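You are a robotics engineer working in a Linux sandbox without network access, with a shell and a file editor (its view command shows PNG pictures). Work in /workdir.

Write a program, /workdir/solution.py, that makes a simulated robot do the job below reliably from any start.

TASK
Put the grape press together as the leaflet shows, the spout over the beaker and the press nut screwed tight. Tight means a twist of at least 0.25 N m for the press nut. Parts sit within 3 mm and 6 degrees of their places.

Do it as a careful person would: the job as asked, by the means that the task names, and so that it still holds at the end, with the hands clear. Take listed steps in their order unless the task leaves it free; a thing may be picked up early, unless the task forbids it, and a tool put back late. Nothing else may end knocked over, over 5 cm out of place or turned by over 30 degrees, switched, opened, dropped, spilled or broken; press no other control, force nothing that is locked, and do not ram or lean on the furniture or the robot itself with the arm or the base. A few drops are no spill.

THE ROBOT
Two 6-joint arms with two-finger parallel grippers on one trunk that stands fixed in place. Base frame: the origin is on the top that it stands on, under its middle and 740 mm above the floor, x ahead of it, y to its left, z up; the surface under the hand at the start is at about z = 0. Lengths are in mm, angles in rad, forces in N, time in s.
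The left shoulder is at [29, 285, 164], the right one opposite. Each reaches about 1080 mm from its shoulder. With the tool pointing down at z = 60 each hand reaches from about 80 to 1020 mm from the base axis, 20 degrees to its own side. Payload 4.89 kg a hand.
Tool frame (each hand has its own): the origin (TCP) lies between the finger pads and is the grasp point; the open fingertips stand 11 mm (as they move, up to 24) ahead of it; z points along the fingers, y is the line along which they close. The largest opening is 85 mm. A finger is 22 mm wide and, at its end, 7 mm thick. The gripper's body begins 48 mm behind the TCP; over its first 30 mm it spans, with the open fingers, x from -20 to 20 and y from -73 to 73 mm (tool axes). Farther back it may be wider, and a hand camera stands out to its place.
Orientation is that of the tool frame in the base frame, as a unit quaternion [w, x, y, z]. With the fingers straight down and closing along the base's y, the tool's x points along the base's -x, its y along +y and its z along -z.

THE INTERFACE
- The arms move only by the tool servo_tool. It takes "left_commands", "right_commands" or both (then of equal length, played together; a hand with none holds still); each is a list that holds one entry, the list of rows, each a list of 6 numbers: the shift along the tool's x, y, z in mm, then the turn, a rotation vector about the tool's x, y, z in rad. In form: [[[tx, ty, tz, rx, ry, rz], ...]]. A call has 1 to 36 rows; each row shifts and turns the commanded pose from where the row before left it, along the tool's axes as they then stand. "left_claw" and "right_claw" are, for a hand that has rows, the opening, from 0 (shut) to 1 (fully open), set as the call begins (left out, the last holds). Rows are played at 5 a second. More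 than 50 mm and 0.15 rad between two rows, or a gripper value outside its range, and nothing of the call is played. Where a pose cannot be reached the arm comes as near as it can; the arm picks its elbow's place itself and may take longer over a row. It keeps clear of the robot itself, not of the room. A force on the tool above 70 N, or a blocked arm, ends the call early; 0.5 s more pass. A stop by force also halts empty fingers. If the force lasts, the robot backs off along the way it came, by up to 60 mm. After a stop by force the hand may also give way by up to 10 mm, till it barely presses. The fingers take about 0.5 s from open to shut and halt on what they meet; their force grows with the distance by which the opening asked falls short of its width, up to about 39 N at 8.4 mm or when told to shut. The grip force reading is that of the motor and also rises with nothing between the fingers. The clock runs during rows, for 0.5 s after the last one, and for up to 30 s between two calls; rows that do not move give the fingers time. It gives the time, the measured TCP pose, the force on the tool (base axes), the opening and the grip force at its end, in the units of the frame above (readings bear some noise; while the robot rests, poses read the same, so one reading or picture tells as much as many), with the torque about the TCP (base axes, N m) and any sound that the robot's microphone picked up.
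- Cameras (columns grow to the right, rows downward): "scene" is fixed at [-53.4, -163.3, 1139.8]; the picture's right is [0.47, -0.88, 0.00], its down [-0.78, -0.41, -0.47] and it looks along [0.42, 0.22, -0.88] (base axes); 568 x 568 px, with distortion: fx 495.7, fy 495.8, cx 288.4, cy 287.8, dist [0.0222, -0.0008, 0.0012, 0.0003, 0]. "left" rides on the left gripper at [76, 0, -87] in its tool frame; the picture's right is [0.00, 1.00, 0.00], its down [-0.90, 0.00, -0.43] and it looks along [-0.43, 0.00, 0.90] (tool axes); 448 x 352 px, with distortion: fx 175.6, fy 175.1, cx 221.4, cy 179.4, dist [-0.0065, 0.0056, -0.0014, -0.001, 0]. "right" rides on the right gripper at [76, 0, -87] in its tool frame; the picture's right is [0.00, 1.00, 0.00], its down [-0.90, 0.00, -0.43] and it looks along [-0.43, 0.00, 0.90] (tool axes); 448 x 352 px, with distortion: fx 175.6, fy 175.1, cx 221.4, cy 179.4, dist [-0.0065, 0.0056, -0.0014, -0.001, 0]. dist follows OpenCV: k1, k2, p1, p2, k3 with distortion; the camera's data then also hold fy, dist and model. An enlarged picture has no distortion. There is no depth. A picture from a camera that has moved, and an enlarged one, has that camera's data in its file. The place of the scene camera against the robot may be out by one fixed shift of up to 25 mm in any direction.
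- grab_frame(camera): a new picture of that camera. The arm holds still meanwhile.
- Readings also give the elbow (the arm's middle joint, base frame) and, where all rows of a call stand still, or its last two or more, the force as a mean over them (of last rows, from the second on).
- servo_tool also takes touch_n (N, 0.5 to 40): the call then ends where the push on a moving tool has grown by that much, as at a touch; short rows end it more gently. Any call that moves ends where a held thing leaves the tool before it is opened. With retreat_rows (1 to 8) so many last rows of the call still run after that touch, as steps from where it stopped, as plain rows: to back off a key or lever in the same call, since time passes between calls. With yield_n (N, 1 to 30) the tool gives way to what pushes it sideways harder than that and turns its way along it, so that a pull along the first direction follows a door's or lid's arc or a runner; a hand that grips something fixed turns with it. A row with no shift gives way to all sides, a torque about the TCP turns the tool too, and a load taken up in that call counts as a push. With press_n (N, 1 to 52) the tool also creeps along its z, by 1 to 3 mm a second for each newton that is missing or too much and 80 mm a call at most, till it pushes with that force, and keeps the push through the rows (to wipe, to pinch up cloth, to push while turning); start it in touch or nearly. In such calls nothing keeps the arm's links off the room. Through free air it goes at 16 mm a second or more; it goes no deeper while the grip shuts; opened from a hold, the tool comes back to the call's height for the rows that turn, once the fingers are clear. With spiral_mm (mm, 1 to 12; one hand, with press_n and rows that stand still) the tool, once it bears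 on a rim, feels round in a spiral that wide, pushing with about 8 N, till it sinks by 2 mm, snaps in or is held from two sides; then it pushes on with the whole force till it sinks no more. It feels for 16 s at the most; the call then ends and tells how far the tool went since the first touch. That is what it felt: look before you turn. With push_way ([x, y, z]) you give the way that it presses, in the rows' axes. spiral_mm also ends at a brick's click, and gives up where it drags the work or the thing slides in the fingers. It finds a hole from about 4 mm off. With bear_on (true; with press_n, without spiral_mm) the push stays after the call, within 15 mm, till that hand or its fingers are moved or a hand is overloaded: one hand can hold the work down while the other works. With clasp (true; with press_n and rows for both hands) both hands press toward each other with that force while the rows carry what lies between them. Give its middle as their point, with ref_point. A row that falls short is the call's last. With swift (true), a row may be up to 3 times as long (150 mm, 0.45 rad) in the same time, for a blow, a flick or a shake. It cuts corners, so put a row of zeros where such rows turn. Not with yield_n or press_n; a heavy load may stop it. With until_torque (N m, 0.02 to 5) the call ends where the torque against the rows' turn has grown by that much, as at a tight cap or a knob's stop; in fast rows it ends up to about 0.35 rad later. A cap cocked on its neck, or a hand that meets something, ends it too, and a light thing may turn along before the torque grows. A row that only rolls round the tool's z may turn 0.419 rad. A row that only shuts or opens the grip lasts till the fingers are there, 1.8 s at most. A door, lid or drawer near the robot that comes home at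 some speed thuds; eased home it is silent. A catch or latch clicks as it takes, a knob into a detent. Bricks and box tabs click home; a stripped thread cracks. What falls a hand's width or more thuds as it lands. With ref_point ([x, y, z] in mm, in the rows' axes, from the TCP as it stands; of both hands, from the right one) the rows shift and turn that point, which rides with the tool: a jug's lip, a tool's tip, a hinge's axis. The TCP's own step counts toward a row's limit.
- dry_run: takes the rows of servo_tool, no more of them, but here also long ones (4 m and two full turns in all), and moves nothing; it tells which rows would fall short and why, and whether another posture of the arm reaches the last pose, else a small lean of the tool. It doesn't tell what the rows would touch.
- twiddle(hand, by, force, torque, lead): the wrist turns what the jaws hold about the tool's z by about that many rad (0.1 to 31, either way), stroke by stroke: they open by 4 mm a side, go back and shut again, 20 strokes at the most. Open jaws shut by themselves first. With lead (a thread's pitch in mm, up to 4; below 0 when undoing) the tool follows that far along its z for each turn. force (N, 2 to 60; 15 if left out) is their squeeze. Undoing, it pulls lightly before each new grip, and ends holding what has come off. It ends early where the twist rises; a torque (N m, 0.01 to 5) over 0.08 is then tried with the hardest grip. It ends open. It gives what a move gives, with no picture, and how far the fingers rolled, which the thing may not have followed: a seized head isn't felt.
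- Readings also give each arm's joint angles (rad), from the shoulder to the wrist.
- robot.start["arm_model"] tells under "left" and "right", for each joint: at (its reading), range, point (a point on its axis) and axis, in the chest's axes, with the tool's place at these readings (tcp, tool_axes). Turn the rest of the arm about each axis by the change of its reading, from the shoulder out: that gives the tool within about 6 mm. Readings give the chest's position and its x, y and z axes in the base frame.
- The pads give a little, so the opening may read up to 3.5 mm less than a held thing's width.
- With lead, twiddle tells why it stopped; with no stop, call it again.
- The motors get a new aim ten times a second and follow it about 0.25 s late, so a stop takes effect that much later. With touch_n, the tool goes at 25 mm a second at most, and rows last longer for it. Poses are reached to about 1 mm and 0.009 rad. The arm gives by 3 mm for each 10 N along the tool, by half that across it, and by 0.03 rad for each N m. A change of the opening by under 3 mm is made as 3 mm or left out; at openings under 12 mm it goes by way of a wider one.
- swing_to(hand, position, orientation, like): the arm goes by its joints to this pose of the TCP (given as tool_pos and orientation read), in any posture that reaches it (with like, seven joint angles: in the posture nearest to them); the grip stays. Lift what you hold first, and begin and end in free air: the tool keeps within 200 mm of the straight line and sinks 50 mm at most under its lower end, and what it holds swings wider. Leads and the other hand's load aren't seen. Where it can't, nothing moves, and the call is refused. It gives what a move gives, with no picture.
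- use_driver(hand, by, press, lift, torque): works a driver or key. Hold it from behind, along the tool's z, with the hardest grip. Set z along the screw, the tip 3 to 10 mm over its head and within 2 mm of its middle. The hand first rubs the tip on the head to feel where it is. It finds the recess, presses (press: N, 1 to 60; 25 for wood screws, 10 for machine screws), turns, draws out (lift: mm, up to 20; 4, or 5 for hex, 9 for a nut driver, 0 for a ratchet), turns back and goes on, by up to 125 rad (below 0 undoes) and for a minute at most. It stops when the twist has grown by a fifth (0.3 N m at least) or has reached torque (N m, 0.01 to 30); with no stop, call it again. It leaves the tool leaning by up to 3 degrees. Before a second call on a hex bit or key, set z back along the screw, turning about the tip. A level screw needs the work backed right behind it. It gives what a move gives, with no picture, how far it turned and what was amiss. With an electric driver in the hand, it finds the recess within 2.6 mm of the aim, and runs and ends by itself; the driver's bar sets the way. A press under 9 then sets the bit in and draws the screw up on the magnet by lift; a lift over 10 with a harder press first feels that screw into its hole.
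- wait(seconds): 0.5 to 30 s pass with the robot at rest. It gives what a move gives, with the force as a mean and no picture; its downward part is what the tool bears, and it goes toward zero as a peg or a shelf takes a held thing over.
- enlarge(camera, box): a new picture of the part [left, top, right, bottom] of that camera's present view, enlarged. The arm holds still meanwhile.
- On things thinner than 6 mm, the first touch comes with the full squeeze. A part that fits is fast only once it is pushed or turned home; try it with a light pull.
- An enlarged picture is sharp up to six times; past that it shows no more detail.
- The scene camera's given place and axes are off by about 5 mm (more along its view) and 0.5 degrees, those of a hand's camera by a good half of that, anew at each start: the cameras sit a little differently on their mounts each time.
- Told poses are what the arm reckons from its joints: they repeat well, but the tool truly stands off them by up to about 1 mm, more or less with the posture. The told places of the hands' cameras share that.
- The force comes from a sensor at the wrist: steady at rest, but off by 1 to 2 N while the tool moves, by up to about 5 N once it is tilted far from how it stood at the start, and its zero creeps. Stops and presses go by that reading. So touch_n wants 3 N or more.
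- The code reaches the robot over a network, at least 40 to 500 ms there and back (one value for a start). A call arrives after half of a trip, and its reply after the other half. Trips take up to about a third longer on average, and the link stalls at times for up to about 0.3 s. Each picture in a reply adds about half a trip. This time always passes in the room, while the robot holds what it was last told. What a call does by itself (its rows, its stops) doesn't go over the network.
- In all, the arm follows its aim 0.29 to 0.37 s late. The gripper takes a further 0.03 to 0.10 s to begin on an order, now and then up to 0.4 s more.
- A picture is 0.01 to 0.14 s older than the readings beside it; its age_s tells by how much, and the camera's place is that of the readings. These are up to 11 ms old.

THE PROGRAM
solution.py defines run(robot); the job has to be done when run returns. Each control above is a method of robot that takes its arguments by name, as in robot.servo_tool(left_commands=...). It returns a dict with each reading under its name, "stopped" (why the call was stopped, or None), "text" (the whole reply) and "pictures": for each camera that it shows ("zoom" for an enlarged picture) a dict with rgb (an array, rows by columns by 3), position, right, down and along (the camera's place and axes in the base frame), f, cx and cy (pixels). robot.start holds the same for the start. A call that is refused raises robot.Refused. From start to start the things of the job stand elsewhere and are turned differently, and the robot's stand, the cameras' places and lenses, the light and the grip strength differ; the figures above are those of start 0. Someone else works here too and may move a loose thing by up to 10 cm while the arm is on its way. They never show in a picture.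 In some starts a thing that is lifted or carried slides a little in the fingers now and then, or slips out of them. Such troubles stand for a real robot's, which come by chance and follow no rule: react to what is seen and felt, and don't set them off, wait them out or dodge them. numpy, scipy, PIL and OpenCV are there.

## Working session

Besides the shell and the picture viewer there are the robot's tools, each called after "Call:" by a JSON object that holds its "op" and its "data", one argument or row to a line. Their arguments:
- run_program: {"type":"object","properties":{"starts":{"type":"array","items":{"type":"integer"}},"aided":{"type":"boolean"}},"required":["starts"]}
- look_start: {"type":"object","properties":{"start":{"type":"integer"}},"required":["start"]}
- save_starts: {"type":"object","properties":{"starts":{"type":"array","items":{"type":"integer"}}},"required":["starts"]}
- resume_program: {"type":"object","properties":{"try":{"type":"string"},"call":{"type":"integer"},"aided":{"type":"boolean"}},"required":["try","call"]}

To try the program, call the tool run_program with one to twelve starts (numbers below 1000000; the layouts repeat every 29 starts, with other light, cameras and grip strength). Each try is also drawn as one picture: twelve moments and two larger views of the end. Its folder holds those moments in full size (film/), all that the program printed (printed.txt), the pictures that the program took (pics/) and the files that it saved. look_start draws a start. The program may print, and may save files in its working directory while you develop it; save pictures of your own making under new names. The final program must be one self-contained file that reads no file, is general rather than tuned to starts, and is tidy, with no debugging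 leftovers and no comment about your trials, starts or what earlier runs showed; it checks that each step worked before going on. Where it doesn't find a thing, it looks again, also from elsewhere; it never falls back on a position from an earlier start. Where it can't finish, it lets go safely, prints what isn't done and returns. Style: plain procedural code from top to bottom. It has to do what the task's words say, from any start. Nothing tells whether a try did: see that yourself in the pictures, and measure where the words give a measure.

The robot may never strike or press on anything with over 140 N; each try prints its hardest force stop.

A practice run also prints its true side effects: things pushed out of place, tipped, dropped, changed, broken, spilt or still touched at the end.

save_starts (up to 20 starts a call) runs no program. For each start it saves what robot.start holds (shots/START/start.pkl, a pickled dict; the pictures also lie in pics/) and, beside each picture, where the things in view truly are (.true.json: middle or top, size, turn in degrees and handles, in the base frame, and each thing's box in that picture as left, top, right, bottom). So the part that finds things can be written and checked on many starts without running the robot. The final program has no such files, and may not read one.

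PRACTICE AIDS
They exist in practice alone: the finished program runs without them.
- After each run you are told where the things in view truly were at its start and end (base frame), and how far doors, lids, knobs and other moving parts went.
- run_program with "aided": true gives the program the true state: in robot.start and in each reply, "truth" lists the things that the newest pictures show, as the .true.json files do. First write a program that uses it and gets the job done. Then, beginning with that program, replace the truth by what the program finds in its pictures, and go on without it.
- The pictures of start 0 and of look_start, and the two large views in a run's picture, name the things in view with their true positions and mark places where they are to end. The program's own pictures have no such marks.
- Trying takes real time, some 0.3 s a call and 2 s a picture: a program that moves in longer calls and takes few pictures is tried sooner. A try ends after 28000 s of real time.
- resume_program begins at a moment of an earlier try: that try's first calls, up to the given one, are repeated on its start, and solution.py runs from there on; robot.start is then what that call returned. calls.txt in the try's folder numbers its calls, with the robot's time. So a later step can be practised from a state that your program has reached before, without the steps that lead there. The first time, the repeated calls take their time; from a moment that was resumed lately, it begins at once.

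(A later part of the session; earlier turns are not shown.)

```bash
cd /workdir && cat src/c_vision.py
```

```text
# ---------------------------------------------------------------- pictures

def camera_pose(hand, tool):
    mount = STATE["mount"][hand]
    pose = tool @ shift(*(CAMERA_PLACE + mount[:3])) @ turn(*mount[3:])
    pose[:3, :3] = pose[:3, :3] @ CAMERA_AXES
    return pose


def project(view, points):
    seen = moved(inverse(camera_pose(view["hand"], view["tool"])), points)
    return view["centre"] + view["f"] * seen[..., :2] / np.maximum(seen[..., 2:], 1.0)


def sample(image, pixels):
    flat = pixels.reshape(-1, pixels.shape[-2], 2).astype(np.float32)
    values = cv2.remap(image, flat, None, cv2.INTER_LINEAR, borderMode=cv2.BORDER_CONSTANT)
    return values.reshape(*pixels.shape[:-1], -1)


def make_view(hand, picture, tool, opening):
    """A picture with what is needed to match edges in it."""
    raw = picture["rgb"].astype(np.float32)
    smooth = cv2.GaussianBlur(raw, (0, 0), 1.0)
    across = cv2.Sobel(smooth, cv2.CV_32F, 1, 0) / 8
    down = cv2.Sobel(smooth, cv2.CV_32F, 0, 1) / 8
    xx, yy, xy = (across * across).sum(2), (down * down).sum(2), (across * down).sum(2)
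    grain = max(0.5, float(np.sqrt(np.percentile(xx + yy, 35))))
    floor = (1.5 * grain + 0.012 * smooth.mean(2)) ** 2 * 2
    ways = np.dstack([xx - yy, 2 * xy]) / (xx + yy + floor)[..., None]
    return {"hand": hand, "tool": tool, "opening": opening, "image": smooth, "ways": ways, "grain": grain,
            "f": picture["f"], "centre": np.array([picture["cx"], picture["cy"]])}


# ---------------------------------------------------------------- shapes

def rectangle(x, y, height):
    """The sides of a level rectangle with these half lengths, as pairs of corners."""
    corners = [(x, y, height), (-x, y, height), (-x, -y, height), (x, -y, height)]
    return list(zip(corners, corners[1:] + corners[:1]))


def stave_lines(foot):
    """The edges of a stave from this height up, as pairs of corners."""
    x, y, z = STAVE_SIZE * [0.5, 0.5, 1]
    lines = rectangle(x, y, z - CHAMFER) + rectangle(x - CHAMFER, y - CHAMFER, z) + rectangle(x, y, foot)
    return lines + [(corner, (*corner[:2], z - CHAMFER)) for corner, _ in rectangle(x, y, foot)]


def make_shape(name):
    """Edge points with their directions, and the solids that can hide them."""
    edges, boxes, walls, tubes, section = [], [], [], [], None
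    if name in OUTLINES:
        outline = OUTLINES[name]
        edges = [circle(r, z, int(np.clip(1.6 * r, 24, 90))) for r, z in outline if r > 0]
        section = np.zeros((4 * 240, 4 * 90), np.uint8)
        cv2.fillPoly(section, [np.round(4 * np.array(outline)).astype(np.int32)], 1)
        section = cv2.erode(section, np.ones((3, 3), np.uint8))
        walls = [(ra, za, zb) for (ra, za), (rb, zb) in zip(outline, outline[1:]) if ra == rb and 8 < zb - za < 100]
    if name == "pan":
        edges = [(p[p[:, 0] < 73], t[p[:, 0] < 73]) for p, t in edges]
        edges += [segment((80, y, 23.5), (105, y, 23.5), 2.0) for y in (-12, -9, 9, 12)]
        ends = [segment((r, y, 19.5), (r + 2.5, y, 19.5)) for r in (44.4, 57.5) for y in (-8, 8)]
        edges += [(moved(turn(z=angle), p), moved(turn(z=angle), t)) for angle in SOCKET_ANGLES for p, t in ends]
    if name == "nut":
        tubes = [(*segment((17 * way, 0, 15.6), (44 * way, 0, 15.6), 2.0), 5.0) for way in (-1, 1)]
    if name == "beaker":
        edges = [edges[0], edges[-1]]
        tubes = [(*circle(24.8, 44.7, 60), 1.7)]
    if name == "stand":
        edges += [segment(np.add(a, BOARD_MIDDLE), np.add(b, BOARD_MIDDLE), 6.0) for a, b in rectangle(135.25, 95, 0)]
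        points, ways = circle(27.1, BOARD_TOP, 40)
        edges.append((points + [RECESS_X, 0, 0], ways))
    stave = [(np.array([0, 0, 50.0]), STAVE_SIZE / 2 - inset) for inset in ((0.2, 0.2, 1.7), (1.7, 1.7, 0.2))]
    bar_top = RACK_TOP - MAT_TOP
    if name == "stave":
        edges = [segment(a, b, 3.0 if a[2] != b[2] else 1.5 if a[1] == b[1] else 0.6) for a, b in stave_lines(CHAMFER)]
        boxes = stave
    if name in ("bars", "rack"):
        edges = [segment((-135, y, bar_top), (135, y, bar_top), 8.0) for y in (-39, -16, 16, 39)]
        boxes = [(np.array([0, y, 0]), np.array([140, 11.3, bar_top - 0.3])) for y in (-27.5, 27.5)]
    if name == "rack":
        for x, y in RACK_PLACES:
            edges += [segment(np.add(a, [x, y, 0]), np.add(b, [x, y, 0]), 4.0 if a[2] > 50 else 14.0)
                      for a, b in stave_lines(bar_top) if a[2] < STAVE_SIZE[2]]
            boxes.append((stave[0][0] + [x, y, 0], stave[0][1]))
    return {"points": np.vstack([e[0] for e in edges]), "ways": np.vstack([e[1] for e in edges]),
            "boxes": boxes, "walls": walls, "tubes": tubes, "section": section}


SHAPES = {name: make_shape(name) for name in [*OUTLINES, "stave", "bars", "rack"]}


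def inside(name, points):
    shape = SHAPES[name]
    found = np.zeros(points.shape[:-1], bool)
    if shape["section"] is not None:
        rows, columns = shape["section"].shape
        column = np.minimum(np.round(4 * np.hypot(points[..., 0], points[..., 1])), columns - 1).astype(int)
        row = np.clip(np.round(4 * points[..., 2]), -1, rows - 1).astype(int)
        found |= shape["section"][row, column] > 0
    for middle, half in shape["boxes"]:
        found |= (np.abs(points - middle) < half).all(-1)
    return found


def fingertip(opening):
    """How far the fingertips stand ahead of the TCP."""
    return float(np.interp(opening, [0, 26, 38, 51, 68, 85], [24, 24, 23, 21, 17, 11]))


def inside_gripper(points, opening):
    x, y, z = np.abs(points[..., 0]), np.abs(points[..., 1]) - opening / 2, points[..., 2] - fingertip(opening)
    pads = (x < 12) & (y > -0.3) & (y < 14) & (z < 1) & (z > -45)
    links = (x < 20) & (y > np.minimum(3, z + 52)) & (y < 60) & (z < -33)
    return pads | links


def seen_edges(name, pose, view, others=()):
    """Those edge points of a thing that the camera can see, in the thing's frame."""
    shape = SHAPES[name]
    eye = moved(inverse(pose), place_of(camera_pose(view["hand"], view["tool"])))
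    edges = [(shape["points"], shape["ways"])]
    for radius, low, high in shape["walls"]:
        if length(eye[:2]) > 1.3 * radius:
            for side in (-1, 1):
                angle = np.arctan2(eye[1], eye[0]) + side * np.arccos(radius / length(eye[:2]))
                x, y = radius * np.cos(angle), radius * np.sin(angle)
                edges.append(segment((x, y, low), (x, y, high), 2.5))
    for points, ways, radius in shape["tubes"]:
        aside = np.cross(eye - points, ways)
        edges += [(points + side * aside / np.linalg.norm(aside, axis=1, keepdims=True), ways) for side in (-radius, radius)]
    points, ways = np.vstack([e[0] for e in edges]), np.vstack([e[1] for e in edges])
    pixels = project(view, moved(pose, points))
    rows, columns = view["image"].shape[:2]
    keep = (pixels > 3).all(1) & (pixels[:, 0] < columns - 4) & (pixels[:, 1] < rows - 4)
    points, ways = points[keep], ways[keep]
    sight = eye - points
    far = np.linalg.norm(sight, axis=1, keepdims=True)
    steps = np.minimum(np.r_[0.7:20:1.0, 20:170:2.5], far)
    rays = points[:, None] + steps[..., None] * (sight / far)[:, None]
    hidden = inside(name, rays).any(1)
    for other, where in others:
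        hidden |= inside(other, moved(inverse(where) @ pose, rays[:, 2:])).any(1)
    near_hand = eye - np.minimum(np.r_[40:150:3.0], far)[..., None] * (sight / far)[:, None]
    hidden |= inside_gripper(moved(inverse(view["tool"]) @ pose, near_hand), view["opening"]).any(1)
    return points[~hidden], ways[~hidden]


def edge_pixels(view, pose, points, ways):
    """Where edge points fall in the picture, and the edges' normals there."""
    pixels = project(view, moved(pose, points))
    along = project(view, moved(pose, points + 0.2 * ways)) - pixels
    along /= np.maximum(np.linalg.norm(along, axis=1, keepdims=True), 1e-9)
    return pixels, np.stack([along[:, 1], -along[:, 0]], 1)


# ---------------------------------------------------------------- fitting

def nearest_edges(view, pixels, normals, reach):
    """The offset of the likeliest picture edge along each normal, and whether there is one."""
    steps = np.arange(-reach - 1.0, reach + 1.01, 0.5)
    along = np.stack([-normals[:, 1], normals[:, 0]], 1)
    lines = pixels[:, None] + steps[:, None] * normals[:, None]
    rows, columns = view["image"].shape[:2]
    profile = sum(sample(view["image"], np.clip(lines + side * along[:, None], 0, [columns - 1, rows - 1]))
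                  for side in (-2.0, 0.0, 2.0)) / 3
    slope = np.linalg.norm(profile[:, 2:] - profile[:, :-2], axis=2)
    steps = steps[2:-2]
    before, here, after = slope[:, :-2], slope[:, 1:-1], slope[:, 2:]
    peaks = (here >= before) & (here >= after) & (here > 1.8 * view["grain"])
    best = np.argmax(peaks * np.sqrt(here) * np.exp(-(steps / reach) ** 2), 1)
    pick = np.arange(len(best)), best
    bend = np.minimum(before[pick] - 2 * here[pick] + after[pick], -1e-6)
    return steps[best] + np.clip(0.25 * (before[pick] - after[pick]) / bend, -0.5, 0.5), peaks[pick]


def support(name, pose, view, others=()):
    """How well the thing's edges lie on edges of the picture: about 0 (not at all) to 1."""
    points, ways = seen_edges(name, pose, view, others)
    if len(points) < 15:
        return 0.0
    pixels, normals = edge_pixels(view, pose, points, ways)
    offsets, found = nearest_edges(view, pixels, normals, 3)
    doubled = np.stack([normals[:, 0] ** 2 - normals[:, 1] ** 2, 2 * normals[:, 0] * normals[:, 1]], 1)
    agree = (sample(view["ways"], pixels[None])[0] * doubled).sum(1)
    return float(np.mean(found * np.exp(-(offsets / 2.0) ** 2) * np.clip(2 * agree, 0, 1)))


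def refine(name, pose, views, loose, reaches=(8, 5, 3, 3), others=(), calibrate=False):
    """Draws a pose onto the pictures' edges. loose tells how far each of its six freedoms may go.

    With calibrate, the camera's place on its mount is solved for as well.
    """
    first, hand = pose, views[0]["hand"]
    pivot = GRIPS[name][0] if name == "stave" else (0, 0, 0)
    stiffness = 1 / np.r_[loose, [6, 6, 6, 0.01, 0.01, 0.01] if calibrate else [1e-6] * 6] ** 2
    for reach in reaches:
        matches = []
        for view in views:
            points, ways = seen_edges(name, pose, view, others)
            if len(points) >= 10:
                pixels, normals = edge_pixels(view, pose, points, ways)
                offsets, found = nearest_edges(view, pixels, normals, reach)
                matches.append((view, points[found], normals[found], (pixels + offsets[:, None] * normals)[found]))
        for _ in range(4 if matches else 0):
            slopes, misses = [], []
            for view, points, normals, targets in matches:
                camera, world = camera_pose(hand, view["tool"]), moved(pose, points)
                seen = moved(inverse(camera), world)
                pull = np.c_[normals, -(normals * seen[:, :2]).sum(1) / seen[:, 2]] @ camera[:3, :3].T
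                pull *= view["f"] / seen[:, 2:]
                axes = view["tool"][:3, :3]
                slopes.append(np.c_[pull, np.cross(world - moved(pose, pivot), pull),
                                    -pull @ axes, -np.cross(world - place_of(camera), pull) @ axes])
                misses.append(((project(view, world) - targets) * normals).sum(1))
            slopes, misses = np.vstack(slopes), np.concatenate(misses)
            weights = 0.3 / (1 + (misses / (0.3 * reach)) ** 2)
            drift = np.r_[moved(pose, pivot) - moved(first, pivot), turn_of(pose @ inverse(first)),
                          STATE["mount"][hand] * calibrate]
            step = -np.linalg.solve(slopes.T @ (slopes * weights[:, None]) + np.diag(stiffness),
                                    slopes.T @ (weights * misses) + stiffness * drift)
            pose = shift(*step[:3]) @ turned_about(pose, moved(pose, pivot), step[3:6])
            if calibrate:
                STATE["mount"][hand] = STATE["mount"][hand] + step[6:]
    return pose


def slide_to_fit(name, guesses, view, reach, others=()):
    """Slides each guessed pose across the picture by up to reach; gives (score, pose), the best first."""
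    eye = camera_pose(view["hand"], view["tool"])
    ways_map = cv2.GaussianBlur(view["ways"], (0, 0), 2.0)
    results = []
    for pose in guesses:
        points, ways = seen_edges(name, pose, view, others)
        if len(points) < 15:
            continue
        points, ways = points[::1 + len(points) // 200], ways[::1 + len(points) // 200]
        pixels, normals = edge_pixels(view, pose, points, ways)
        middle = moved(pose, points.mean(0))
        scale = view["f"] / max(moved(inverse(eye), middle)[2], 1.0)
        span = np.arange(-round(reach * scale / 3), round(reach * scale / 3) + 1) * 3.0
        slides = np.stack(np.meshgrid(span, span), -1).reshape(-1, 2)
        doubled = np.stack([normals[:, 0] ** 2 - normals[:, 1] ** 2, 2 * normals[:, 0] * normals[:, 1]], 1)
        scores = (sample(ways_map, pixels + slides[:, None]) * doubled).sum(2).mean(1)
        best = int(np.argmax(scores))
        step, sight = eye[:3, :2] @ slides[best] / scale, middle - place_of(eye)
        if abs(sight[2]) > 0.5 * length(sight):
            step -= sight * step[2] / sight[2]
        results.append((float(scores[best]), shift(*step) @ pose))
    return sorted(results, key=lambda result: -result[0])


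def best_fit(name, guesses, views, reach, loose, others=(), keep=5):
    """The pose that fits all views best, from many guesses, with its worst support in any view."""
    def rated(pose):
        supports = [support(name, pose, view, others) for view in views]
        return np.mean(supports), min(supports), pose

    fits = []
    for _, pose in slide_to_fit(name, guesses, views[0], reach, others)[:keep]:
        pose = refine(name, pose, views[:1], loose, (10, 6, 4), others)
        fits.append(rated(refine(name, pose, views, loose, (8, 5, 3, 3) if views[1:] else (3, 3), others)))
    if not fits:
        return guesses[0], 0.0
    # Rims and chamfers show as close pairs of lines, so the neighbours of the best fit are tried too.
    pose = max(fits, key=lambda fit: fit[0])[2]
    for x, y in ((2, 0), (-2, 0), (0, 2), (0, -2)):
        if loose[0 if x else 1] >= 1:
            fits.append(rated(refine(name, shift(x, y) @ pose, views, loose, (4, 3, 3), others)))
    _, worst, pose = max(fits, key=lambda fit: fit[0])
    return pose, worst


# ---------------------------------------------------------------- finding by colour

def colour_features(view):
    """The picture in the terms of COLOURS; the camera's colour cast is kept from its first picture."""
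    logs = np.log(view["image"] + 4)
    features = np.dstack([logs[..., 0] - logs[..., 1], logs[..., 2] - logs[..., 1], logs[..., 1]])
    if view["hand"] not in STATE["cast"]:
        blueness = features[..., 1] - features[..., 0]
        mat = features[blueness > np.percentile(blueness, 98) - 0.15]
        STATE["cast"][view["hand"]] = np.median(mat[:, :2], 0) - COLOURS["mat"][0][:2]
    features[..., :2] -= STATE["cast"][view["hand"]]
    ground = np.zeros(features.shape[:2], bool)
    for colour in ("mat", "table", "oak"):
        ground |= np.abs(features[..., :2] - COLOURS[colour][0][:2]).max(2) < 0.08
    features[..., 2] -= np.median(features[..., 2][ground] if ground.mean() > 0.05 else features[..., 2])
    return features


def likeness(features, colour):
    middle, spread = COLOURS[colour]
    return np.exp(-0.5 * (((features - middle) / spread) ** 2).sum(-1)).astype(np.float32)


def plan_grid(view, cell=2.0):
    """The x and y of a square grid on the table under the camera."""
    x, y, z = place_of(camera_pose(view["hand"], view["tool"]))
    span = np.arange(-0.85 * z, 0.85 * z, cell)
    return np.stack(np.meshgrid(x + span, y + span, indexing="ij"), -1)


def plan_of(view, image, grid, height):
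    """An image of the view laid out on the grid at this height, with the gripper blanked."""
    pixels = project(view, np.dstack([grid, np.full(grid.shape[:2], float(height))]))
    ahead = pixels[..., 1] < view["centre"][1] + 0.14 * view["f"]
    return sample(image, pixels)[..., 0] * ahead


def all_but(view, bodies):
    """A mask of the picture that is 0 over these convex bodies, each given by points."""
    mask = np.ones(view["image"].shape[:2], np.float32)
    for points in bodies:
        cv2.fillConvexPoly(mask, cv2.convexHull(np.clip(project(view, points), -9999, 9999).astype(np.int32)), 0.0)
    return mask


def spots(name, view, bodies=(), count=3):
    """The likeliest places of a thing in a picture from above, as (score, point), the best first."""
    height, rings = LOOKS[name]
    features, grid = colour_features(view), plan_grid(view)
    score = plan_of(view, all_but(view, bodies), grid, height)
    for colour, inner, outer, level in rings:
        radii = 2.0 * np.hypot(*np.mgrid[-outer // 2:outer // 2 + 1, -outer // 2:outer // 2 + 1])
        ring = ((radii >= inner) & (radii <= outer)).astype(np.float32)
        plan = plan_of(view, likeness(features, colour.split()[-1]), grid, level)
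        share = np.clip(cv2.filter2D(plan, -1, ring / ring.sum()), 0, 1)
        score *= (1 - share) ** 2 if colour.startswith("not") else share
    found = []
    for _ in range(count):
        best = np.unravel_index(np.argmax(score), score.shape)
        found.append((float(score[best]), np.r_[grid[best], height]))
        score[np.linalg.norm(grid - grid[best], axis=2) < 40] = 0
    return found


def rack_guesses(view, bodies):
    """Poses of the rack near the long strip of oak that a picture from above shows."""
    grid = plan_grid(view, 5.0)
    plan = plan_of(view, likeness(colour_features(view), "oak") * all_but(view, bodies), grid, 55.0)
    x, y = 5.0 * np.mgrid[-36:37, -36:37]
    best = []
    for angle in np.radians(np.arange(0, 180, 5)):
        along, across = np.abs(x * np.cos(angle) + y * np.sin(angle)), np.abs(y * np.cos(angle) - x * np.sin(angle))
        strip = (along < 140) & (across < 42)
        border = (along < 165) & (across < 85) & ((along > 145) | (across > 60))
        score = cv2.filter2D(plan, -1, strip / strip.sum() - 2 * border / border.sum(), borderType=cv2.BORDER_CONSTANT)
        best.append((score.max(), angle, grid[np.unravel_index(np.argmax(score), score.shape)]))
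    _, angle, place = max(best, key=lambda each: each[0])
    return [shift(*place, MAT_TOP) @ turn(z=angle + twist) for twist in np.radians(np.arange(-8, 9, 2))]
```

```bash
cd /workdir && cat src/d_look.py
```

```text
# ---------------------------------------------------------------- looking

def take_picture(hand, box):
    reply = STATE["robot"].enlarge(camera=hand, box=[int(round(edge)) for edge in box])
    return make_view(hand, reply["pictures"]["zoom"], tool_pose(hand), opening_of(hand))


def look(hand, point, radius):
    """An enlarged picture of what lies within the radius of a point."""
    lens = STATE["lens"][hand]
    rows, columns = lens["rgb"].shape[:2]
    x, y, z = moved(inverse(camera_pose(hand, tool_pose(hand))), point)
    high = np.clip(lens["f"] * radius * length((x, y, z)) / z ** 2, rows / 12, rows / 2)
    wide = high * columns / rows
    column = np.clip(lens["cx"] + lens["f"] * x / z, wide, columns - wide)
    row = np.clip(lens["cy"] + lens["f"] * y / z, high, rows - high)
    return take_picture(hand, (column - wide, row - high, column + wide, row + high))


def overview(hand, x, y):
    """A wide picture of the table from high above this place."""
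    travel(hand, shift(x, y, 400.0) @ DOWN, opening=FULL_OPENING)
    middle = STATE["lens"][hand]["cx"]
    return take_picture(hand, (middle - 130, 0, middle + 130, 204))


def look_down_on(hand, point, radius, earlier=(), slant=0.0):
    """Looks at a point from about this slant, and from well aside of the earlier views."""
    here, choices = tool_pose(hand), []
    sights = [unit(place_of(camera_pose(view["hand"], view["tool"])) - point) for view in earlier]
    height = max(VIEW_HEIGHT, point[2] + 90)
    for dx, dy in np.mgrid[-200:201:40, -200:201:40].reshape(2, -1).T:
        for roll in {-1.6, -0.8, 0.0, 0.8, 1.6, round(roll_of(hand, here), 1)}:
            tool = tool_at(hand, (point[0] + dx, point[1] + dy, height), roll=roll)
            camera = camera_pose(hand, tool)
            x, y, z = moved(inverse(camera), point)
            if abs(x) < 0.6 * z and -0.75 * z < y < 0.05 * z - 0.5 * radius:
                sight = unit(place_of(camera) - point)
                cost = abs(np.arccos(sight[2]) - slant) + 3 * strain(hand, tool) + abs(roll - roll_of(hand, here)) / 8
                cost += length(place_of(tool) - place_of(here)) / 1500
                choices.append((cost + sum(5 * max(0.0, 0.42 - length(sight - old)) for old in sights), tool))
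    for _, tool in sorted(choices, key=lambda choice: choice[0])[:40:4]:
        if in_reach(hand, route(hand, here, tool, 30.0)):
            travel(hand, tool, opening=FULL_OPENING)
            return look(hand, point, radius)
    raise RuntimeError("no viewpoint is in reach")


def fitted_parts(hand):
    """The stand and what is on it already, as (name, pose)."""
    return [("stand", STATE["stand"][hand])] + [(name, STATE["stand"][hand] @ seat) for name, seat in STATE["fitted"]]


def press_bodies(hand, board=False):
    """The outlines of the press, of the beaker in its recess and maybe of the board, to be left out of a search."""
    names = [name for name, _ in STATE["fitted"]]
    bodies = [np.vstack([circle(85 if "pan" in names else 62, z, 12)[0] for z in (65, 100)] +
                        [circle(70 if "stave" in names else 25, 205, 12)[0]])]
    if "beaker" in names:
        bodies.append(np.vstack([circle(38, z, 12)[0] for z in (15, 100)]) + [RECESS_X + 8, 0, 0])
    if board:
        bodies.append([(x, y, BOARD_TOP) for x in (-185, 105) for y in (-105, 105)])
    return [moved(STATE["stand"][hand], body) for body in bodies]


def find_stand():
    """Finds the stand roughly, from above."""
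    for x, y in ((350, 50), (450, 150), (330, 200), (450, -50)):
        view = overview("left", x, y)
        for _, (sx, sy, _) in spots("stand", view, count=2):
            guesses = [shift(sx, sy) @ turn(z=angle) for angle in np.radians(np.arange(0, 360, 6))]
            pose, score = best_fit("stand", guesses, [view], 12, (10, 10, 3, 0.002, 0.002, 0.1), keep=3)
            if score > 0.6:
                return shift(z=-pose[2, 3]) @ pose
    raise RuntimeError("the press stand was not found")


def calibrate(hand, pose):
    """Looks at the stand from many sides, and solves for its pose and for the camera's place on the hand."""
    park(other_hand(hand))
    x, y, _ = place_of(pose)
    STATE["stand"][hand], wide, close = pose, [], []
    for dx, dy, roll in ((0, 110, 0.0), (0, 0, -2.1), (0, 0, 0.0), (0, 0, 2.1), (0, -110, 0.0)):
        tool = tool_at(hand, (x + dx, y + dy * side_of(hand), 280.0), roll=roll)
        if in_reach(hand, [tool]):
            travel(hand, tool, opening=FULL_OPENING)
            wide.append(look(hand, moved(pose, (0, 0, 100)), 95))
            if dy == 0:
                close.append(look(hand, moved(pose, (0, 0, 212)), 20))
    if len(close) < 2:
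        raise RuntimeError("the stand is out of reach")
    loose = (10, 10, 0.3, 0.001, 0.001, 0.1)
    pose = refine("stand", pose, wide, loose, (24, 16, 10, 6, 4, 3), calibrate=True)
    STATE["stand"][hand] = refine("stand", pose, wide + close, loose, calibrate=True)
    if np.mean([support("stand", STATE["stand"][hand], view) for view in wide]) < 0.6:
        raise RuntimeError("the stand could not be measured")


def note_loose_parts(hand, view):
    """Keeps the places of the parts that lie about in a view, as columns to stay clear of."""
    middle = place_of(camera_pose(hand, view["tool"]))[:2]
    STATE["loose"] = [column for column in STATE["loose"] if length(column[:2] - middle) > 230]
    names = [name for name, _ in STATE["fitted"]]
    for name in LOOKS:
        left = 0 if name == "stand" else (2 if name == "block" else 1) - names.count(name)
        for score, point in spots(name, view, press_bodies(hand, board=True), left):
            if score > 0.06:
                STATE["loose"].append((*point[:2], min(SIZES[name][0], 85) + 3, MAT_TOP + SIZES[name][1] + 8))


def guesses_at(name, point):
    """Poses in which a part may lie at this point: upright, or propped on the edge of a mat."""
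    height = SIZES[name][1]
    tilts = {"pan": (), "nut": (), "washer": (), "hoop": (0.2,), "plate": (0.3,), "strainer": (0.3,)}.get(name, (0.25, 0.5))
    turns = [turn(z=np.radians(a)) for a in {"pan": range(0, 360, 8), "nut": range(0, 180, 8)}.get(name, (0,))]
    turns += [turn(tilt * np.cos(a), tilt * np.sin(a)) for tilt in tilts for a in np.radians(np.arange(0, 360, 30))]
    feet = (MAT_TOP + 8, MAT_TOP) if name == "washer" else (MAT_TOP, 2.0)
    return [shift(*point[:2], foot + height / 2) @ each @ shift(z=-height / 2) for each in turns for foot in feet]


def measure(hand, name, point):
    """The pose of a part near this point from two close views, or None if it is not there."""
    radius, others = SIZES[name][0] + 22, fitted_parts(hand)
    loose = (10, 10, 5, 0.15, 0.15, 0.15)
    views = [look_down_on(hand, point, radius)]
    pose, score = best_fit(name, guesses_at(name, point), views, 22, loose, others)
    if score < 0.3:
        return None
    point = moved(pose, (0, 0, SIZES[name][1] / 2))
    views.append(look_down_on(hand, point, radius, views))
    pose, score = best_fit(name, [pose] + guesses_at(name, point), views, 8, loose, others, keep=8)
    return pose if score > 0.4 else None


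def find_part(name, hand):
    """Looks for a loose part, first on this hand's side of the table. Gives the hand that saw it and its pose."""
    for hand in (hand, other_hand(hand)):
        park(other_hand(hand))
        for x, y in ((370, 330), (520, 260), (370, 60), (400, 420)):
            view = overview(hand, x, side_of(hand) * y)
            note_loose_parts(hand, view)
            for score, point in spots(name, view, press_bodies(hand), 2):
                pose = measure(hand, name, point) if score > 0.03 else None
                if pose is not None:
                    return hand, pose
    raise RuntimeError(f"the {name} was not found")


def find_rack(hand):
    """Finds the rack and the staves that stand in it."""
    park(other_hand(hand))
    loose = (15, 15, 0.5, 0.002, 0.002, 0.1)
    for x, y in ((470, 230), (560, 330), (400, 130)):
        view = overview(hand, x, side_of(hand) * y)
        rack, score = best_fit("rack", rack_guesses(view, press_bodies(hand, board=True)), [view], 35, loose, keep=3)
        if score > 0.45:
            STATE["rack"] = rack
            STATE["staves"] = [rack @ shift(x, y) for x, y in RACK_PLACES]
            return
    raise RuntimeError("the rack of staves was not found")


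def find_stave():
    """The hand for the next stave, and that stave's pose."""
    if not STATE["staves"]:
        raise RuntimeError("no stave is left in the rack")
    return "right", STATE["staves"][0]
```

```bash
cd /workdir && cat src/e_job.py; cat src/z_dev.py; cat my/lg.sh; cat my/ov.py
```

```text
# ---------------------------------------------------------------- gripping

def grip_on(name, angle, way, lean):
    """The tool's pose in the part's frame."""
    (x, y, z), width, reach, _, _ = GRIPS[name]
    return turn(z=angle) @ shift(x, way * y, z) @ turn(y=lean) @ DOWN @ shift(z=reach - fingertip(width))


def hang_of(name, grip):
    """How far a held part reaches below the TCP."""
    return max(30.0, grip[2, 3])


def plan_grip(hand, name, pose, seat):
    """The best grip that the hand can take the part with and bring it to its seat, and that seat as turned for it."""
    _, width, _, (coming, _), leans = GRIPS[name]
    points, around = gripper_points(width + coming), np.radians(np.arange(0, 360, 15))
    ends = np.radians([0, 180])
    takes = {"pan": SOCKET_ANGLES, "stave": ends, "nut": ends}.get(name, around)
    lying = loose_columns(moved(pose, (0, 0, SIZES[name][1] / 2))) + stand_columns(hand)
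    lying += [(*shoulder[:2], *COLLAR) for shoulder in STATE["shoulder"].values()]
    standing = loose_columns(place_of(pose)) + (stand_columns(hand) if name == "beaker" else [])

    def cost_of(tool, columns):
        room, body = clearance(hand, tool, points, columns), moved(tool, points)
        beyond = body[:, 0].max() - max(tool[0, 3] + 25, WORK_DEPTH + 50)
        return (max(0.0, 20 - room) / 8 + 20 * (room < 2) + 3 * strain(hand, tool) + max(0.0, beyond) / 40
                + max(0.0, MAT_TOP + 4 - body[:, 2].min()) / 3 + abs(roll_of(hand, tool)) / 10)

    choices = []
    for lean in leans:
        for way in ((1, -1) if GRIPS[name][0][1] else (1,)):
            puts = {"stave": ends, "hoop": SOCKET_ANGLES + np.radians(18), "pan": takes}.get(name, around)
            costs = [cost_of(seat @ grip_on(name, put, way, lean), standing) for put in puts]
            for index, take in enumerate(takes):
                grip = grip_on(name, take, way, lean)
                if strain(hand, pose @ grip) < 1.3 and not (name == "pan" and grip[0, 3] > 60):
                    best = index if name == "pan" else int(np.argmin(costs))
                    choices.append((cost_of(pose @ grip, lying) + costs[best] + 2 * abs(lean), grip,
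                                    seat @ turn(z=puts[best] - take)))
    for cost, grip, turned in sorted(choices, key=lambda choice: choice[0])[:50]:
        taken, hang = pose @ shift(z=-3) @ grip, hang_of(name, grip)
        way_in = route(hand, tool_pose(hand), pose @ shift(z=HOVER) @ grip, 30.0)
        way_in += [shift(-5, y) @ taken for y in (-5, 5)]
        if cost < 20 and in_reach(hand, way_in + route(hand, taken, turned @ grip, hang)):
            return grip, turned
    return None


def in_hand(hand, name, grip):
    """Measures a part between the fingers, where it may have slid. Gives its pose in the tool frame, and the view."""
    tool = tool_pose(hand)
    held, (radius, height) = inverse(grip), SIZES[name]
    view = look(hand, moved(tool @ held, (0, 0, height / 2)), min(np.hypot(radius, height / 2), 85) + 12)
    guesses = [shift(*(-slide * tool[2, :3] + [x, 0, 0])) @ held for slide in (0, 3, 6) for x in (0, -2, 2)]
    loose = (2, 0.3, 2, 0.004, 0.1, 0.002) if name == "stave" else (2, 1, 2, 0.03, 0.1, 0.03)
    pose, score = best_fit(name, guesses, [{**view, "tool": np.eye(4)}], 0, loose)
    if score < 0.3:
        raise RuntimeError(f"the {name} is not seen in the fingers")
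    return pose, view


def pick_up(hand, name, pose, grip):
    """Takes a part and lifts it clear."""
    _, width, _, (coming, _), _ = GRIPS[name]
    travel(hand, pose @ shift(z=HOVER) @ grip, opening=width + coming)
    middle = (0, 0, SIZES[name][1] * (0.8 if name == "stave" else 0.5))
    view = look(hand, moved(pose, middle), min(SIZES[name][0], 85) + 20)
    loose = (3, 3, 0.3, 0.01, 0.01, 0.01) if name == "stave" else (3, 3, 0.7, 0.01, 0.01, 0.02)
    pose, score = best_fit(name, [pose], [view], 4, loose, [("bars", STATE["rack"])])
    if score < 0.3:
        raise RuntimeError(f"the {name} is no longer where it was")
    settle(hand, pose @ shift(z=GRIPS[name][2] + 10) @ grip)
    if feel(hand, pose @ grip, 4.0, 5.0) and length(place_of(tool_pose(hand)) - place_of(pose @ grip)) > 4:
        raise RuntimeError(f"the fingers met something beside the {name}")
    set_opening(hand, 0.0)
    if not width - 5 < opening_of(hand) < width + 3:
        raise RuntimeError(f"the fingers missed the {name}")
    STATE["loose"] = [column for column in STATE["loose"] if column in loose_columns(place_of(pose))]
    STATE["staves"] = [stave for stave in STATE["staves"] if length(place_of(stave) - place_of(pose)) > 15]
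    STATE["held"], up = tool_pose(hand), pose[:3, 2]
    for shoulder in STATE["shoulder"].values():
        out = (place_of(pose) - shoulder) * [1, 1, 0]
        under = COLLAR[0] + 6 + SIZES[name][0] - length(out)
        if under > 0:
            raised = shift(*2 * up) @ tool_pose(hand)
            go(hand, raised, shift(*under * unit(out - (out @ up) * up)) @ raised, step=3.0)
            STATE["held"] = tool_pose(hand)
    go(hand, shift(*25 * up) @ tool_pose(hand), step=8.0)


# ---------------------------------------------------------------- putting in place

def socket_seat(hand, seat, view, stave):
    """A stave's seat corrected by a new sight of the pan, which has some play on the stand."""
    index = [name for name, _ in STATE["fitted"]].index("pan")
    known = STATE["stand"][hand] @ STATE["fitted"][index][1]
    others = [part for part in fitted_parts(hand) if part[0] != "pan"] + [("stave", stave)]
    guesses = [known @ turn(z=angle) for angle in (0, -0.02, 0.02)]
    pan, score = best_fit("pan", guesses, [view], 0, (0.5, 0.5, 0.2, 0.001, 0.001, 0.02), others)
    return pan @ inverse(known) @ seat if score > 0.4 else seat


def lower(hand, name, seat, grip, entry):
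    """Brings a held part down to its seat; entry is the height above that at which it meets its guide."""
    def height():
        return tool_pose(hand)[2, 3] - seated[2, 3]

    for _ in range(3):
        travel(hand, shift(z=entry + 12) @ seat @ grip, hang_of(name, grip))
        held, view = in_hand(hand, name, grip)
        seated = (socket_seat(hand, seat, view, view["tool"] @ held) if name == "stave" else seat) @ inverse(held)
        lowest = max(0.0, PALM_LIMIT - seated[2, 3]) if name == "plate" else 0.0
        settle(hand, shift(z=entry + 4) @ seated)
        goal = entry - 12 if entry > 20 else 0.0
        feel(hand, shift(z=goal - 3) @ seated, 2.0, 5.0)
        if height() > goal + 2.5:
            play(hand, [STILL], press_n=8, spiral_mm=4, push_way=[float(way) for way in -tool_pose(hand)[2, :3]])
            seated = shift(z=-height()) @ tool_pose(hand)
        if goal + 2.5 > height() > lowest + 6:
            feel(hand, shift(z=lowest or 5) @ seated, 10.0, 10.0)
        if goal and not lowest and height() < 8:
            feel(hand, shift(z=-4) @ seated, 1.5, 4.0)
        if height() < lowest + 2.5:
            return
        go(hand, shift(z=entry + 12 - height()) @ tool_pose(hand), step=10.0)
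    raise RuntimeError(f"the {name} would not go on")


def let_go(hand, name):
    STATE["held"] = None
    set_opening(hand, GRIPS[name][1] + GRIPS[name][3][1])
    tool = tool_pose(hand)
    go(hand, shift(z=30) @ tool, step=8.0)
    go(hand, shift(z=max(VIEW_HEIGHT - tool[2, 3], 40)) @ tool)


def recover(hand, name):
    """After a trouble: sets a part that is still held down where it was taken, and raises the hand."""
    try:
        if STATE["held"] is not None and opening_of(hand) > 1.0:
            travel(hand, shift(z=25) @ STATE["held"], SIZES[name][1] + 30.0)
            feel(hand, shift(z=-6) @ STATE["held"], 3.0, 5.0)
    except RuntimeError as trouble:
        print(f"{name}: {trouble}")
    if STATE["held"] is not None or tool_pose(hand)[2, 3] < VIEW_HEIGHT - 10:
        let_go(hand, name)


def look_at_seat(hand, name, seat):
    """Measures from two sides what is on a part's seat. Gives the pose that fits best, and its support."""
    point, radius = moved(seat, (0, 0, SIZES[name][1] * 0.7)), min(SIZES[name][0], 95) + 15
    views = [look_down_on(hand, point, radius, slant=0.3)]
    views.append(look_down_on(hand, point, radius, views, slant=0.3))
    guesses = [seat @ turn(z=angle) for angle in np.radians(np.arange(0, 180, 6))] if name == "nut" else [seat]
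    return best_fit(name, guesses, views, 3, (2, 2, 3, 0.03, 0.03, 0.05), fitted_parts(hand))


def sits(name, pose, seat):
    miss = inverse(seat) @ pose
    middle = np.array([0, 0, SIZES[name][1] / 2])
    angle = length(turn_of(miss)) if name in ("pan", "stave") else tilt_of(miss)
    return length(moved(miss, middle) - middle) < 2.8 and angle < np.radians(5)


def seat_of(name, number):
    """A part's seat in the stand's frame, and the height above it at which the part meets its guide."""
    if name == "beaker":
        return shift(RECESS_X, 0, RECESS_FLOOR), 5.0
    if name == "stave":
        pan = dict(STATE["fitted"])["pan"]
        socket = turn(z=heading_of(pan) + SOCKET_ANGLES[number]) @ shift(SOCKET_RADIUS, 0, SOCKET_FLOOR)
        return shift(*pan[:2, 3]) @ socket @ turn(z=np.pi / 2), 16.0
    height = SEAT_HEIGHTS[name] + number * SIZES[name][1]
    return shift(z=height) @ turn(z=np.pi), 15.0 if name == "hoop" else SPINDLE_TOP - height


def fit_part(name, number):
    """Finds a part, takes it, puts it on its seat and checks it there; tries anew if it is not there."""
    hand = "left" if name in ("beaker", "pan", "hoop", "washer", "nut") else "right"
    seat, entry = seat_of(name, number)
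    pose = None
    for _ in range(5):
        felt = False
        try:
            if pose is None:
                hand, pose = find_stave() if name == "stave" else find_part(name, hand)
            for hand in (hand, other_hand(hand)):
                park(other_hand(hand))
                plan = plan_grip(hand, name, pose, STATE["stand"][hand] @ seat)
                if plan:
                    break
            else:
                raise RuntimeError("neither hand can take it")
            pick_up(hand, name, pose, plan[0])
            lower(hand, name, plan[1], plan[0], entry)
            let_go(hand, name)
            felt = True
        except RuntimeError as trouble:
            print(f"{name}: {trouble}")
            recover(hand, name)
        pose, score = look_at_seat(hand, name, STATE["stand"][hand] @ seat)
        if score < (0.4 if felt else 0.62):
            pose = None
        elif sits(name, pose, STATE["stand"][hand] @ seat):
            STATE["fitted"].append((name, inverse(STATE["stand"][hand]) @ pose))
            return hand
    raise RuntimeError(f"the {name} could not be put in its place")


# ---------------------------------------------------------------- screwing

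def twist_on(hand):
    """The torque with which the hand turns something clockwise, seen from above."""
    return float(STATE["reply"][hand + "_moment"][2])


def turn_nut(hand, nut):
    """Grips the nut's hub and turns it by half turns, then in small steps, until the twist is there."""
    _, width, _, (coming, _), _ = GRIPS["nut"]
    axis = place_of(STATE["stand"][hand])[:2]
    grips = [shift(*axis, nut[2, 3]) @ turn(z=heading_of(nut)) @ grip_on("nut", end, 1, 0.0) for end in (0, np.pi)]
    tool = min(grips, key=lambda grip: abs(roll_of(hand, grip) + 0.5))
    travel(hand, shift(z=20) @ tool, opening=width + coming)
    zero, near = twist_on(hand), False
    for _ in range(30):
        if feel(hand, tool, 10.0, 6.0):
            raise RuntimeError("the fingers met the nut's bar")
        set_opening(hand, 0.0)
        if abs(opening_of(hand) - width) > 4:
            raise RuntimeError("the fingers missed the nut")
        while (room := 1.6 - roll_of(hand, tool_pose(hand))) > 0.1:
            if near:
                play(hand, [[0, 0, 0, 0, 0, 0.08], STILL, STILL])
                if twist_on(hand) - zero > NUT_TWIST:
                    return
                near = twist_on(hand) - zero > 0.12
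            else:
                count = int(np.ceil(room / 0.27))
                stopped = play(hand, [[0, 0, 0, 0, 0, room / count]] * count, press_n=4, until_torque=0.15)
                near = stopped is not None or twist_on(hand) - zero > 0.12
        here = tool_pose(hand)
        tool = tool_at(hand, (*axis, here[2, 3]), roll=roll_of(hand, here) - np.pi)
        back = [[0, 0, 0, 0, 0, -np.pi / 8]] * 8
        if play(hand, [STILL] * 3 + [[0, 0, -20, 0, 0, 0], STILL] + back, width + coming):
            raise RuntimeError("the hand could not turn back")
    raise RuntimeError("the nut does not get tight")


def tighten_nut(hand):
    """Screws the nut down on the washer, and checks that it has got there."""
    _, loose = STATE["fitted"].pop()
    nut, seat = STATE["stand"][hand] @ loose, STATE["stand"][hand] @ shift(z=NUT_TIGHT_HEIGHT)
    for _ in range(3):
        try:
            turn_nut(hand, nut)
            tight = True
        except RuntimeError as trouble:
            print(f"nut: {trouble}")
            tight = False
        above = tool_pose(hand)[2, 3] - grip_on("nut", 0.0, 1, 0.0)[2, 3] - NUT_TIGHT_HEIGHT
        let_go(hand, "nut")
        nut, score = look_at_seat(hand, "nut", shift(z=np.clip(above - 3, 0, 12)) @ seat)
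        if tight and score > 0.4 and sits("nut", nut, seat):
            return
    raise RuntimeError("the nut could not be screwed tight")


# ---------------------------------------------------------------- the job

def survey():
    """Finds the stand and the rack, and calibrates both hand cameras."""
    for tries_left in (2, 1, 0):
        try:
            pose = find_stand()
            calibrate("left", pose)
            calibrate("right", STATE["stand"]["left"])
            return find_rack("right")
        except RuntimeError:
            if not tries_left:
                raise


def do_step(name, number):
    if name == "stand":
        survey()
    elif name == "nut":
        tighten_nut(fit_part(name, number))
    else:
        fit_part(name, number)


def begin(robot):
    start = robot.start
    STATE.update(robot=robot, reply=start, lens=start["pictures"], mount={hand: np.zeros(6) for hand in HANDS},
                 cast={}, stand={}, fitted=[], loose=[], rack=None, staves=[], held=None, shoulder={})
    for hand in HANDS:
        STATE["shoulder"][hand] = np.add(start["arm_model"][hand]["point"][0], start["chest position"])


def run(robot):
    begin(robot)
    to_do = list(STEPS)
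    try:
        for hand in HANDS:
            go(hand, shift(z=max(0.0, 400 - tool_pose(hand)[2, 3])) @ tool_pose(hand))
        park("right")
        while to_do:
            do_step(*to_do[0])
            to_do.pop(0)
        print("The press is put together and its nut is tight.")
    except (RuntimeError, robot.Refused) as trouble:
        print(f"Stopped: {trouble}. Not done: {', '.join(name for name, _ in to_do)}.")
    for hand in HANDS:
        try:
            park(hand)
        except (RuntimeError, robot.Refused) as trouble:
            print(f"Not parked: {trouble}.")


# ================================================================ DEV ONLY
import pickle, time, traceback, glob, os
np.set_printoptions(precision=1, suppress=True, linewidth=200)
DEV = {"views": [], "fits": [], "calls": 0, "out": None}
def log(*a):
    _print(f"[{DEV['calls']} t{STATE['reply']['time_s']:.0f}]", *a, file=DEV["out"], flush=True)
def fmt(p): return f"{place_of(p)} rv{np.degrees(turn_of(p))}"
class Spy:
    def __init__(self, robot): self.r = robot; self.start = robot.start; self.Refused = robot.Refused
    def __getattr__(self, name):
        def f(**k):
            DEV["calls"] += 1
            return getattr(self.r, name)(**k)
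        return f
_make_view = make_view
def make_view(hand, picture, tool, opening):
    v = _make_view(hand, picture, tool, opening); v["id"] = len(DEV["views"])
    DEV["views"].append(dict(hand=hand, jpg=cv2.imencode(".png", picture["rgb"])[1], f=picture["f"], cx=picture["cx"], cy=picture["cy"], tool=tool, opening=opening))
    return v
_best_fit = best_fit
def best_fit(name, guesses, views, reach, loose, others=(), **k):
    pose, score = _best_fit(name, guesses, views, reach, loose, others, **k)
    inh = bool((views[0]["tool"] == np.eye(4)).all())
    DEV["fits"].append(dict(name=name, views=[v["id"] for v in views], pose=pose, score=score, others=list(others), inhand=inh, guess=guesses[0], mount=dict(STATE["mount"])))
    d = inverse(guesses[0]) @ pose
    log(f"fit#{len(DEV['fits'])-1} {name}{' inhand' if inh else ''} v{[v['id'] for v in views]} s{score:.2f} {place_of(pose)} tilt{np.degrees(tilt_of(pose)):.1f} d{fmt(d)}")
    return pose, score
_play = play
def play(hand, rows, opening=None, **o):
    s = _play(hand, rows, opening, **o); r = STATE["reply"]
    short = [k + ':' + str(v)[:90] for k, v in r.items() if "reach" in k or "sound" in k or "heard" in k or "micro" in k]
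    if s or o or short or (opening is not None and len(rows) == 1) or rows[0][5] == 0.08:
        log(f"play {hand} n{len(rows)} op{opening} {o} -> {place_of(tool_pose(hand))} F{force_on(hand)} M{r[hand+'_moment']} w{opening_of(hand)} g{r[hand+'_gripper_force']}", (s or "")[:110], short or "")
    return s
_go = go
def go(hand, *poses, **k):
    start = tool_pose(hand)
    try: _go(hand, *poses, **k)
    except RuntimeError:
        log("GOFAIL from", fmt(start), "via", [place_of(p) for p in poses], "at", fmt(tool_pose(hand)), STATE["reply"][hand + "_joint angles"], STATE["reply"]["text"][:500].replace("\n", " | "))
        raise
_settle = settle
def settle(hand, pose):
    c = DEV["calls"]; _settle(hand, pose); log(f"settle n{DEV['calls']-c} {place_of(tool_pose(hand)) - place_of(pose)} {1000*turn_of(tool_pose(hand) @ inverse(pose))}")
_plan_grip = plan_grip
def plan_grip(hand, name, pose, seat):
    c = DEV["calls"]; p = _plan_grip(hand, name, pose, seat)
    if p: log(f"plan {hand} {name} dry{DEV['calls']-c} at{place_of(pose @ p[0])} z{(pose @ p[0])[:3,2]} roll{roll_of(hand, pose @ p[0]):.1f} strain{strain(hand, pose @ p[0]):.1f} put z{(p[1] @ p[0])[:3,2]} roll{roll_of(hand, p[1] @ p[0]):.1f}")
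    else: log(f"plan {hand} {name} NONE dry{DEV['calls']-c}")
    return p
_do_step = do_step
def do_step(name, number):
    pickle.dump({k: v for k, v in STATE.items() if k not in ("robot", "reply")}, open(f"state_{STEPS.index((name, number))}.pkl", "wb"))
    log(f"=== STEP {STEPS.index((name, number))} {name} {number}")
    r = _do_step(name, number)
    if name == "stand":
        for h in HANDS: log(h, fmt(STATE["stand"][h]), STATE["mount"][h] * [1, 1, 1, 1000, 1000, 1000])
    return r
_print = print
def print(*a):
    log("PRINT", *a); _print(*[str(x)[:110] for x in a])
_recover = recover
def recover(hand, name):
    lost = STATE["held"] is not None and opening_of(hand) <= 1.0; p = place_of(tool_pose(hand))
    log("RECOVER", hand, name, "lost" if lost else "", p, "from", None if STATE["held"] is None else place_of(STATE["held"]))
    _recover(hand, name)
    if lost: log("LOSTVIEW", overview(hand, 350, float(np.clip(p[1], -330, 330)))["id"])
_run = run
def run(robot):
    global STEPS
    DEV["out"] = open("log.txt", "w"); t = time.time(); robot = Spy(robot)
    try:
        if RESUME:
            STATE.update(held=None); STATE.update(pickle.loads(RESUME[1])); STATE.update(robot=robot, reply=robot.start)
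            if EXP: exec(EXP, globals())
            for name, number in STEPS[RESUME[0]:LAST]: do_step(name, number)
        else:
            STEPS = STEPS[:LAST]; _run(robot)
    except Exception:
        log(traceback.format_exc()[-700:]); _print("EXC", traceback.format_exc()[-200:])
    log("end; real", round(time.time() - t), "s")
    pickle.dump({k: DEV[k] for k in ("views", "fits")}, open("dev.pkl", "wb"))
#!/bin/bash
# usage: lg.sh [run] : compact log
d=${1:-$(ls -d /workdir/runs/* | tail -1)}
grep -v '^  \|^$' $d/log.txt | sed "s/opNone //; s/'touch_n': /t/; s/stopped in row \([0-9]*\) ([a-z]* hand): the force on the tool changed.*now li/TOUCH\1/; s/  */ /g; s/-0\. /0 /g; s/\[ /[/g; s/ \]/]/g; s/play //; s/stopped in row \([0-9]*\) ([a-z]* hand): the force on the tool changed.*/TOUCH\1/; s/ M\[[^]]*\]//"
# usage: ov.py run_dir cols scale fit ids... (vN = raw view N)
import sys,glob,pickle
exec(''.join(open(f).read() for f in sorted(glob.glob('/workdir/src/[a-y]_*.py'))))
np.set_printoptions(precision=2,suppress=True,linewidth=200)
def load(d): return pickle.load(open(d+'/dev.pkl','rb'))
def getview(D,i,inhand=False):
    c=D['views'][i]; rgb=cv2.imdecode(c['jpg'],1); v=make_view(c['hand'],{**c,'rgb':rgb},np.eye(4) if inhand else c['tool'],c['opening']); v['rgb']=rgb; v['id']=i; return v
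def overlay(view,name,pose,others=(),im=None,txt=''):
    im=view['rgb'].copy() if im is None else im
    P,W=seen_edges(name,pose,view,others)
    if len(P):
      for u,v in project(view,moved(pose,P)): cv2.circle(im,(int(round(u*16)),int(round(v*16))),9,(0,255,0),-1,cv2.LINE_AA,4)
    cv2.putText(im,txt,(4,16),0,0.55,(255,255,0),1,cv2.LINE_AA); return im
def sheet(ims,cols=4,scale=1,out='/workdir/my/v.png'):
    ims=list(ims)
    while len(ims)%cols: ims.append(0*ims[0])
    im=np.vstack([np.hstack(ims[i:i+cols]) for i in range(0,len(ims),cols)])[...,::-1]
    cv2.imwrite(out,cv2.resize(im,None,fx=scale,fy=scale,interpolation=cv2.INTER_AREA if scale<1 else cv2.INTER_CUBIC))
def fitviews(D,k):
    F=D['fits'][k]; STATE['mount']=dict(F['mount']); return F,[getview(D,i,F['inhand']) for i in F['views']]
if __name__=='__main__':
    D=load(sys.argv[1]); ims=[]
    for a in sys.argv[4:]:
        if a[0]=='v':
            im=getview(D,int(a[1:]))['rgb']; cv2.putText(im,a,(4,16),0,0.55,(255,255,0),1,cv2.LINE_AA); ims.append(im); continue
        F,vs=fitviews(D,int(a))
        ims+=[overlay(v,F['name'],F['pose'],F['others'],txt=f"#{a} v{v['id']} {F['name']} {F['score']:.2f}") for v in vs]
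    sheet(ims,int(sys.argv[2]),float(sys.argv[3]))
```

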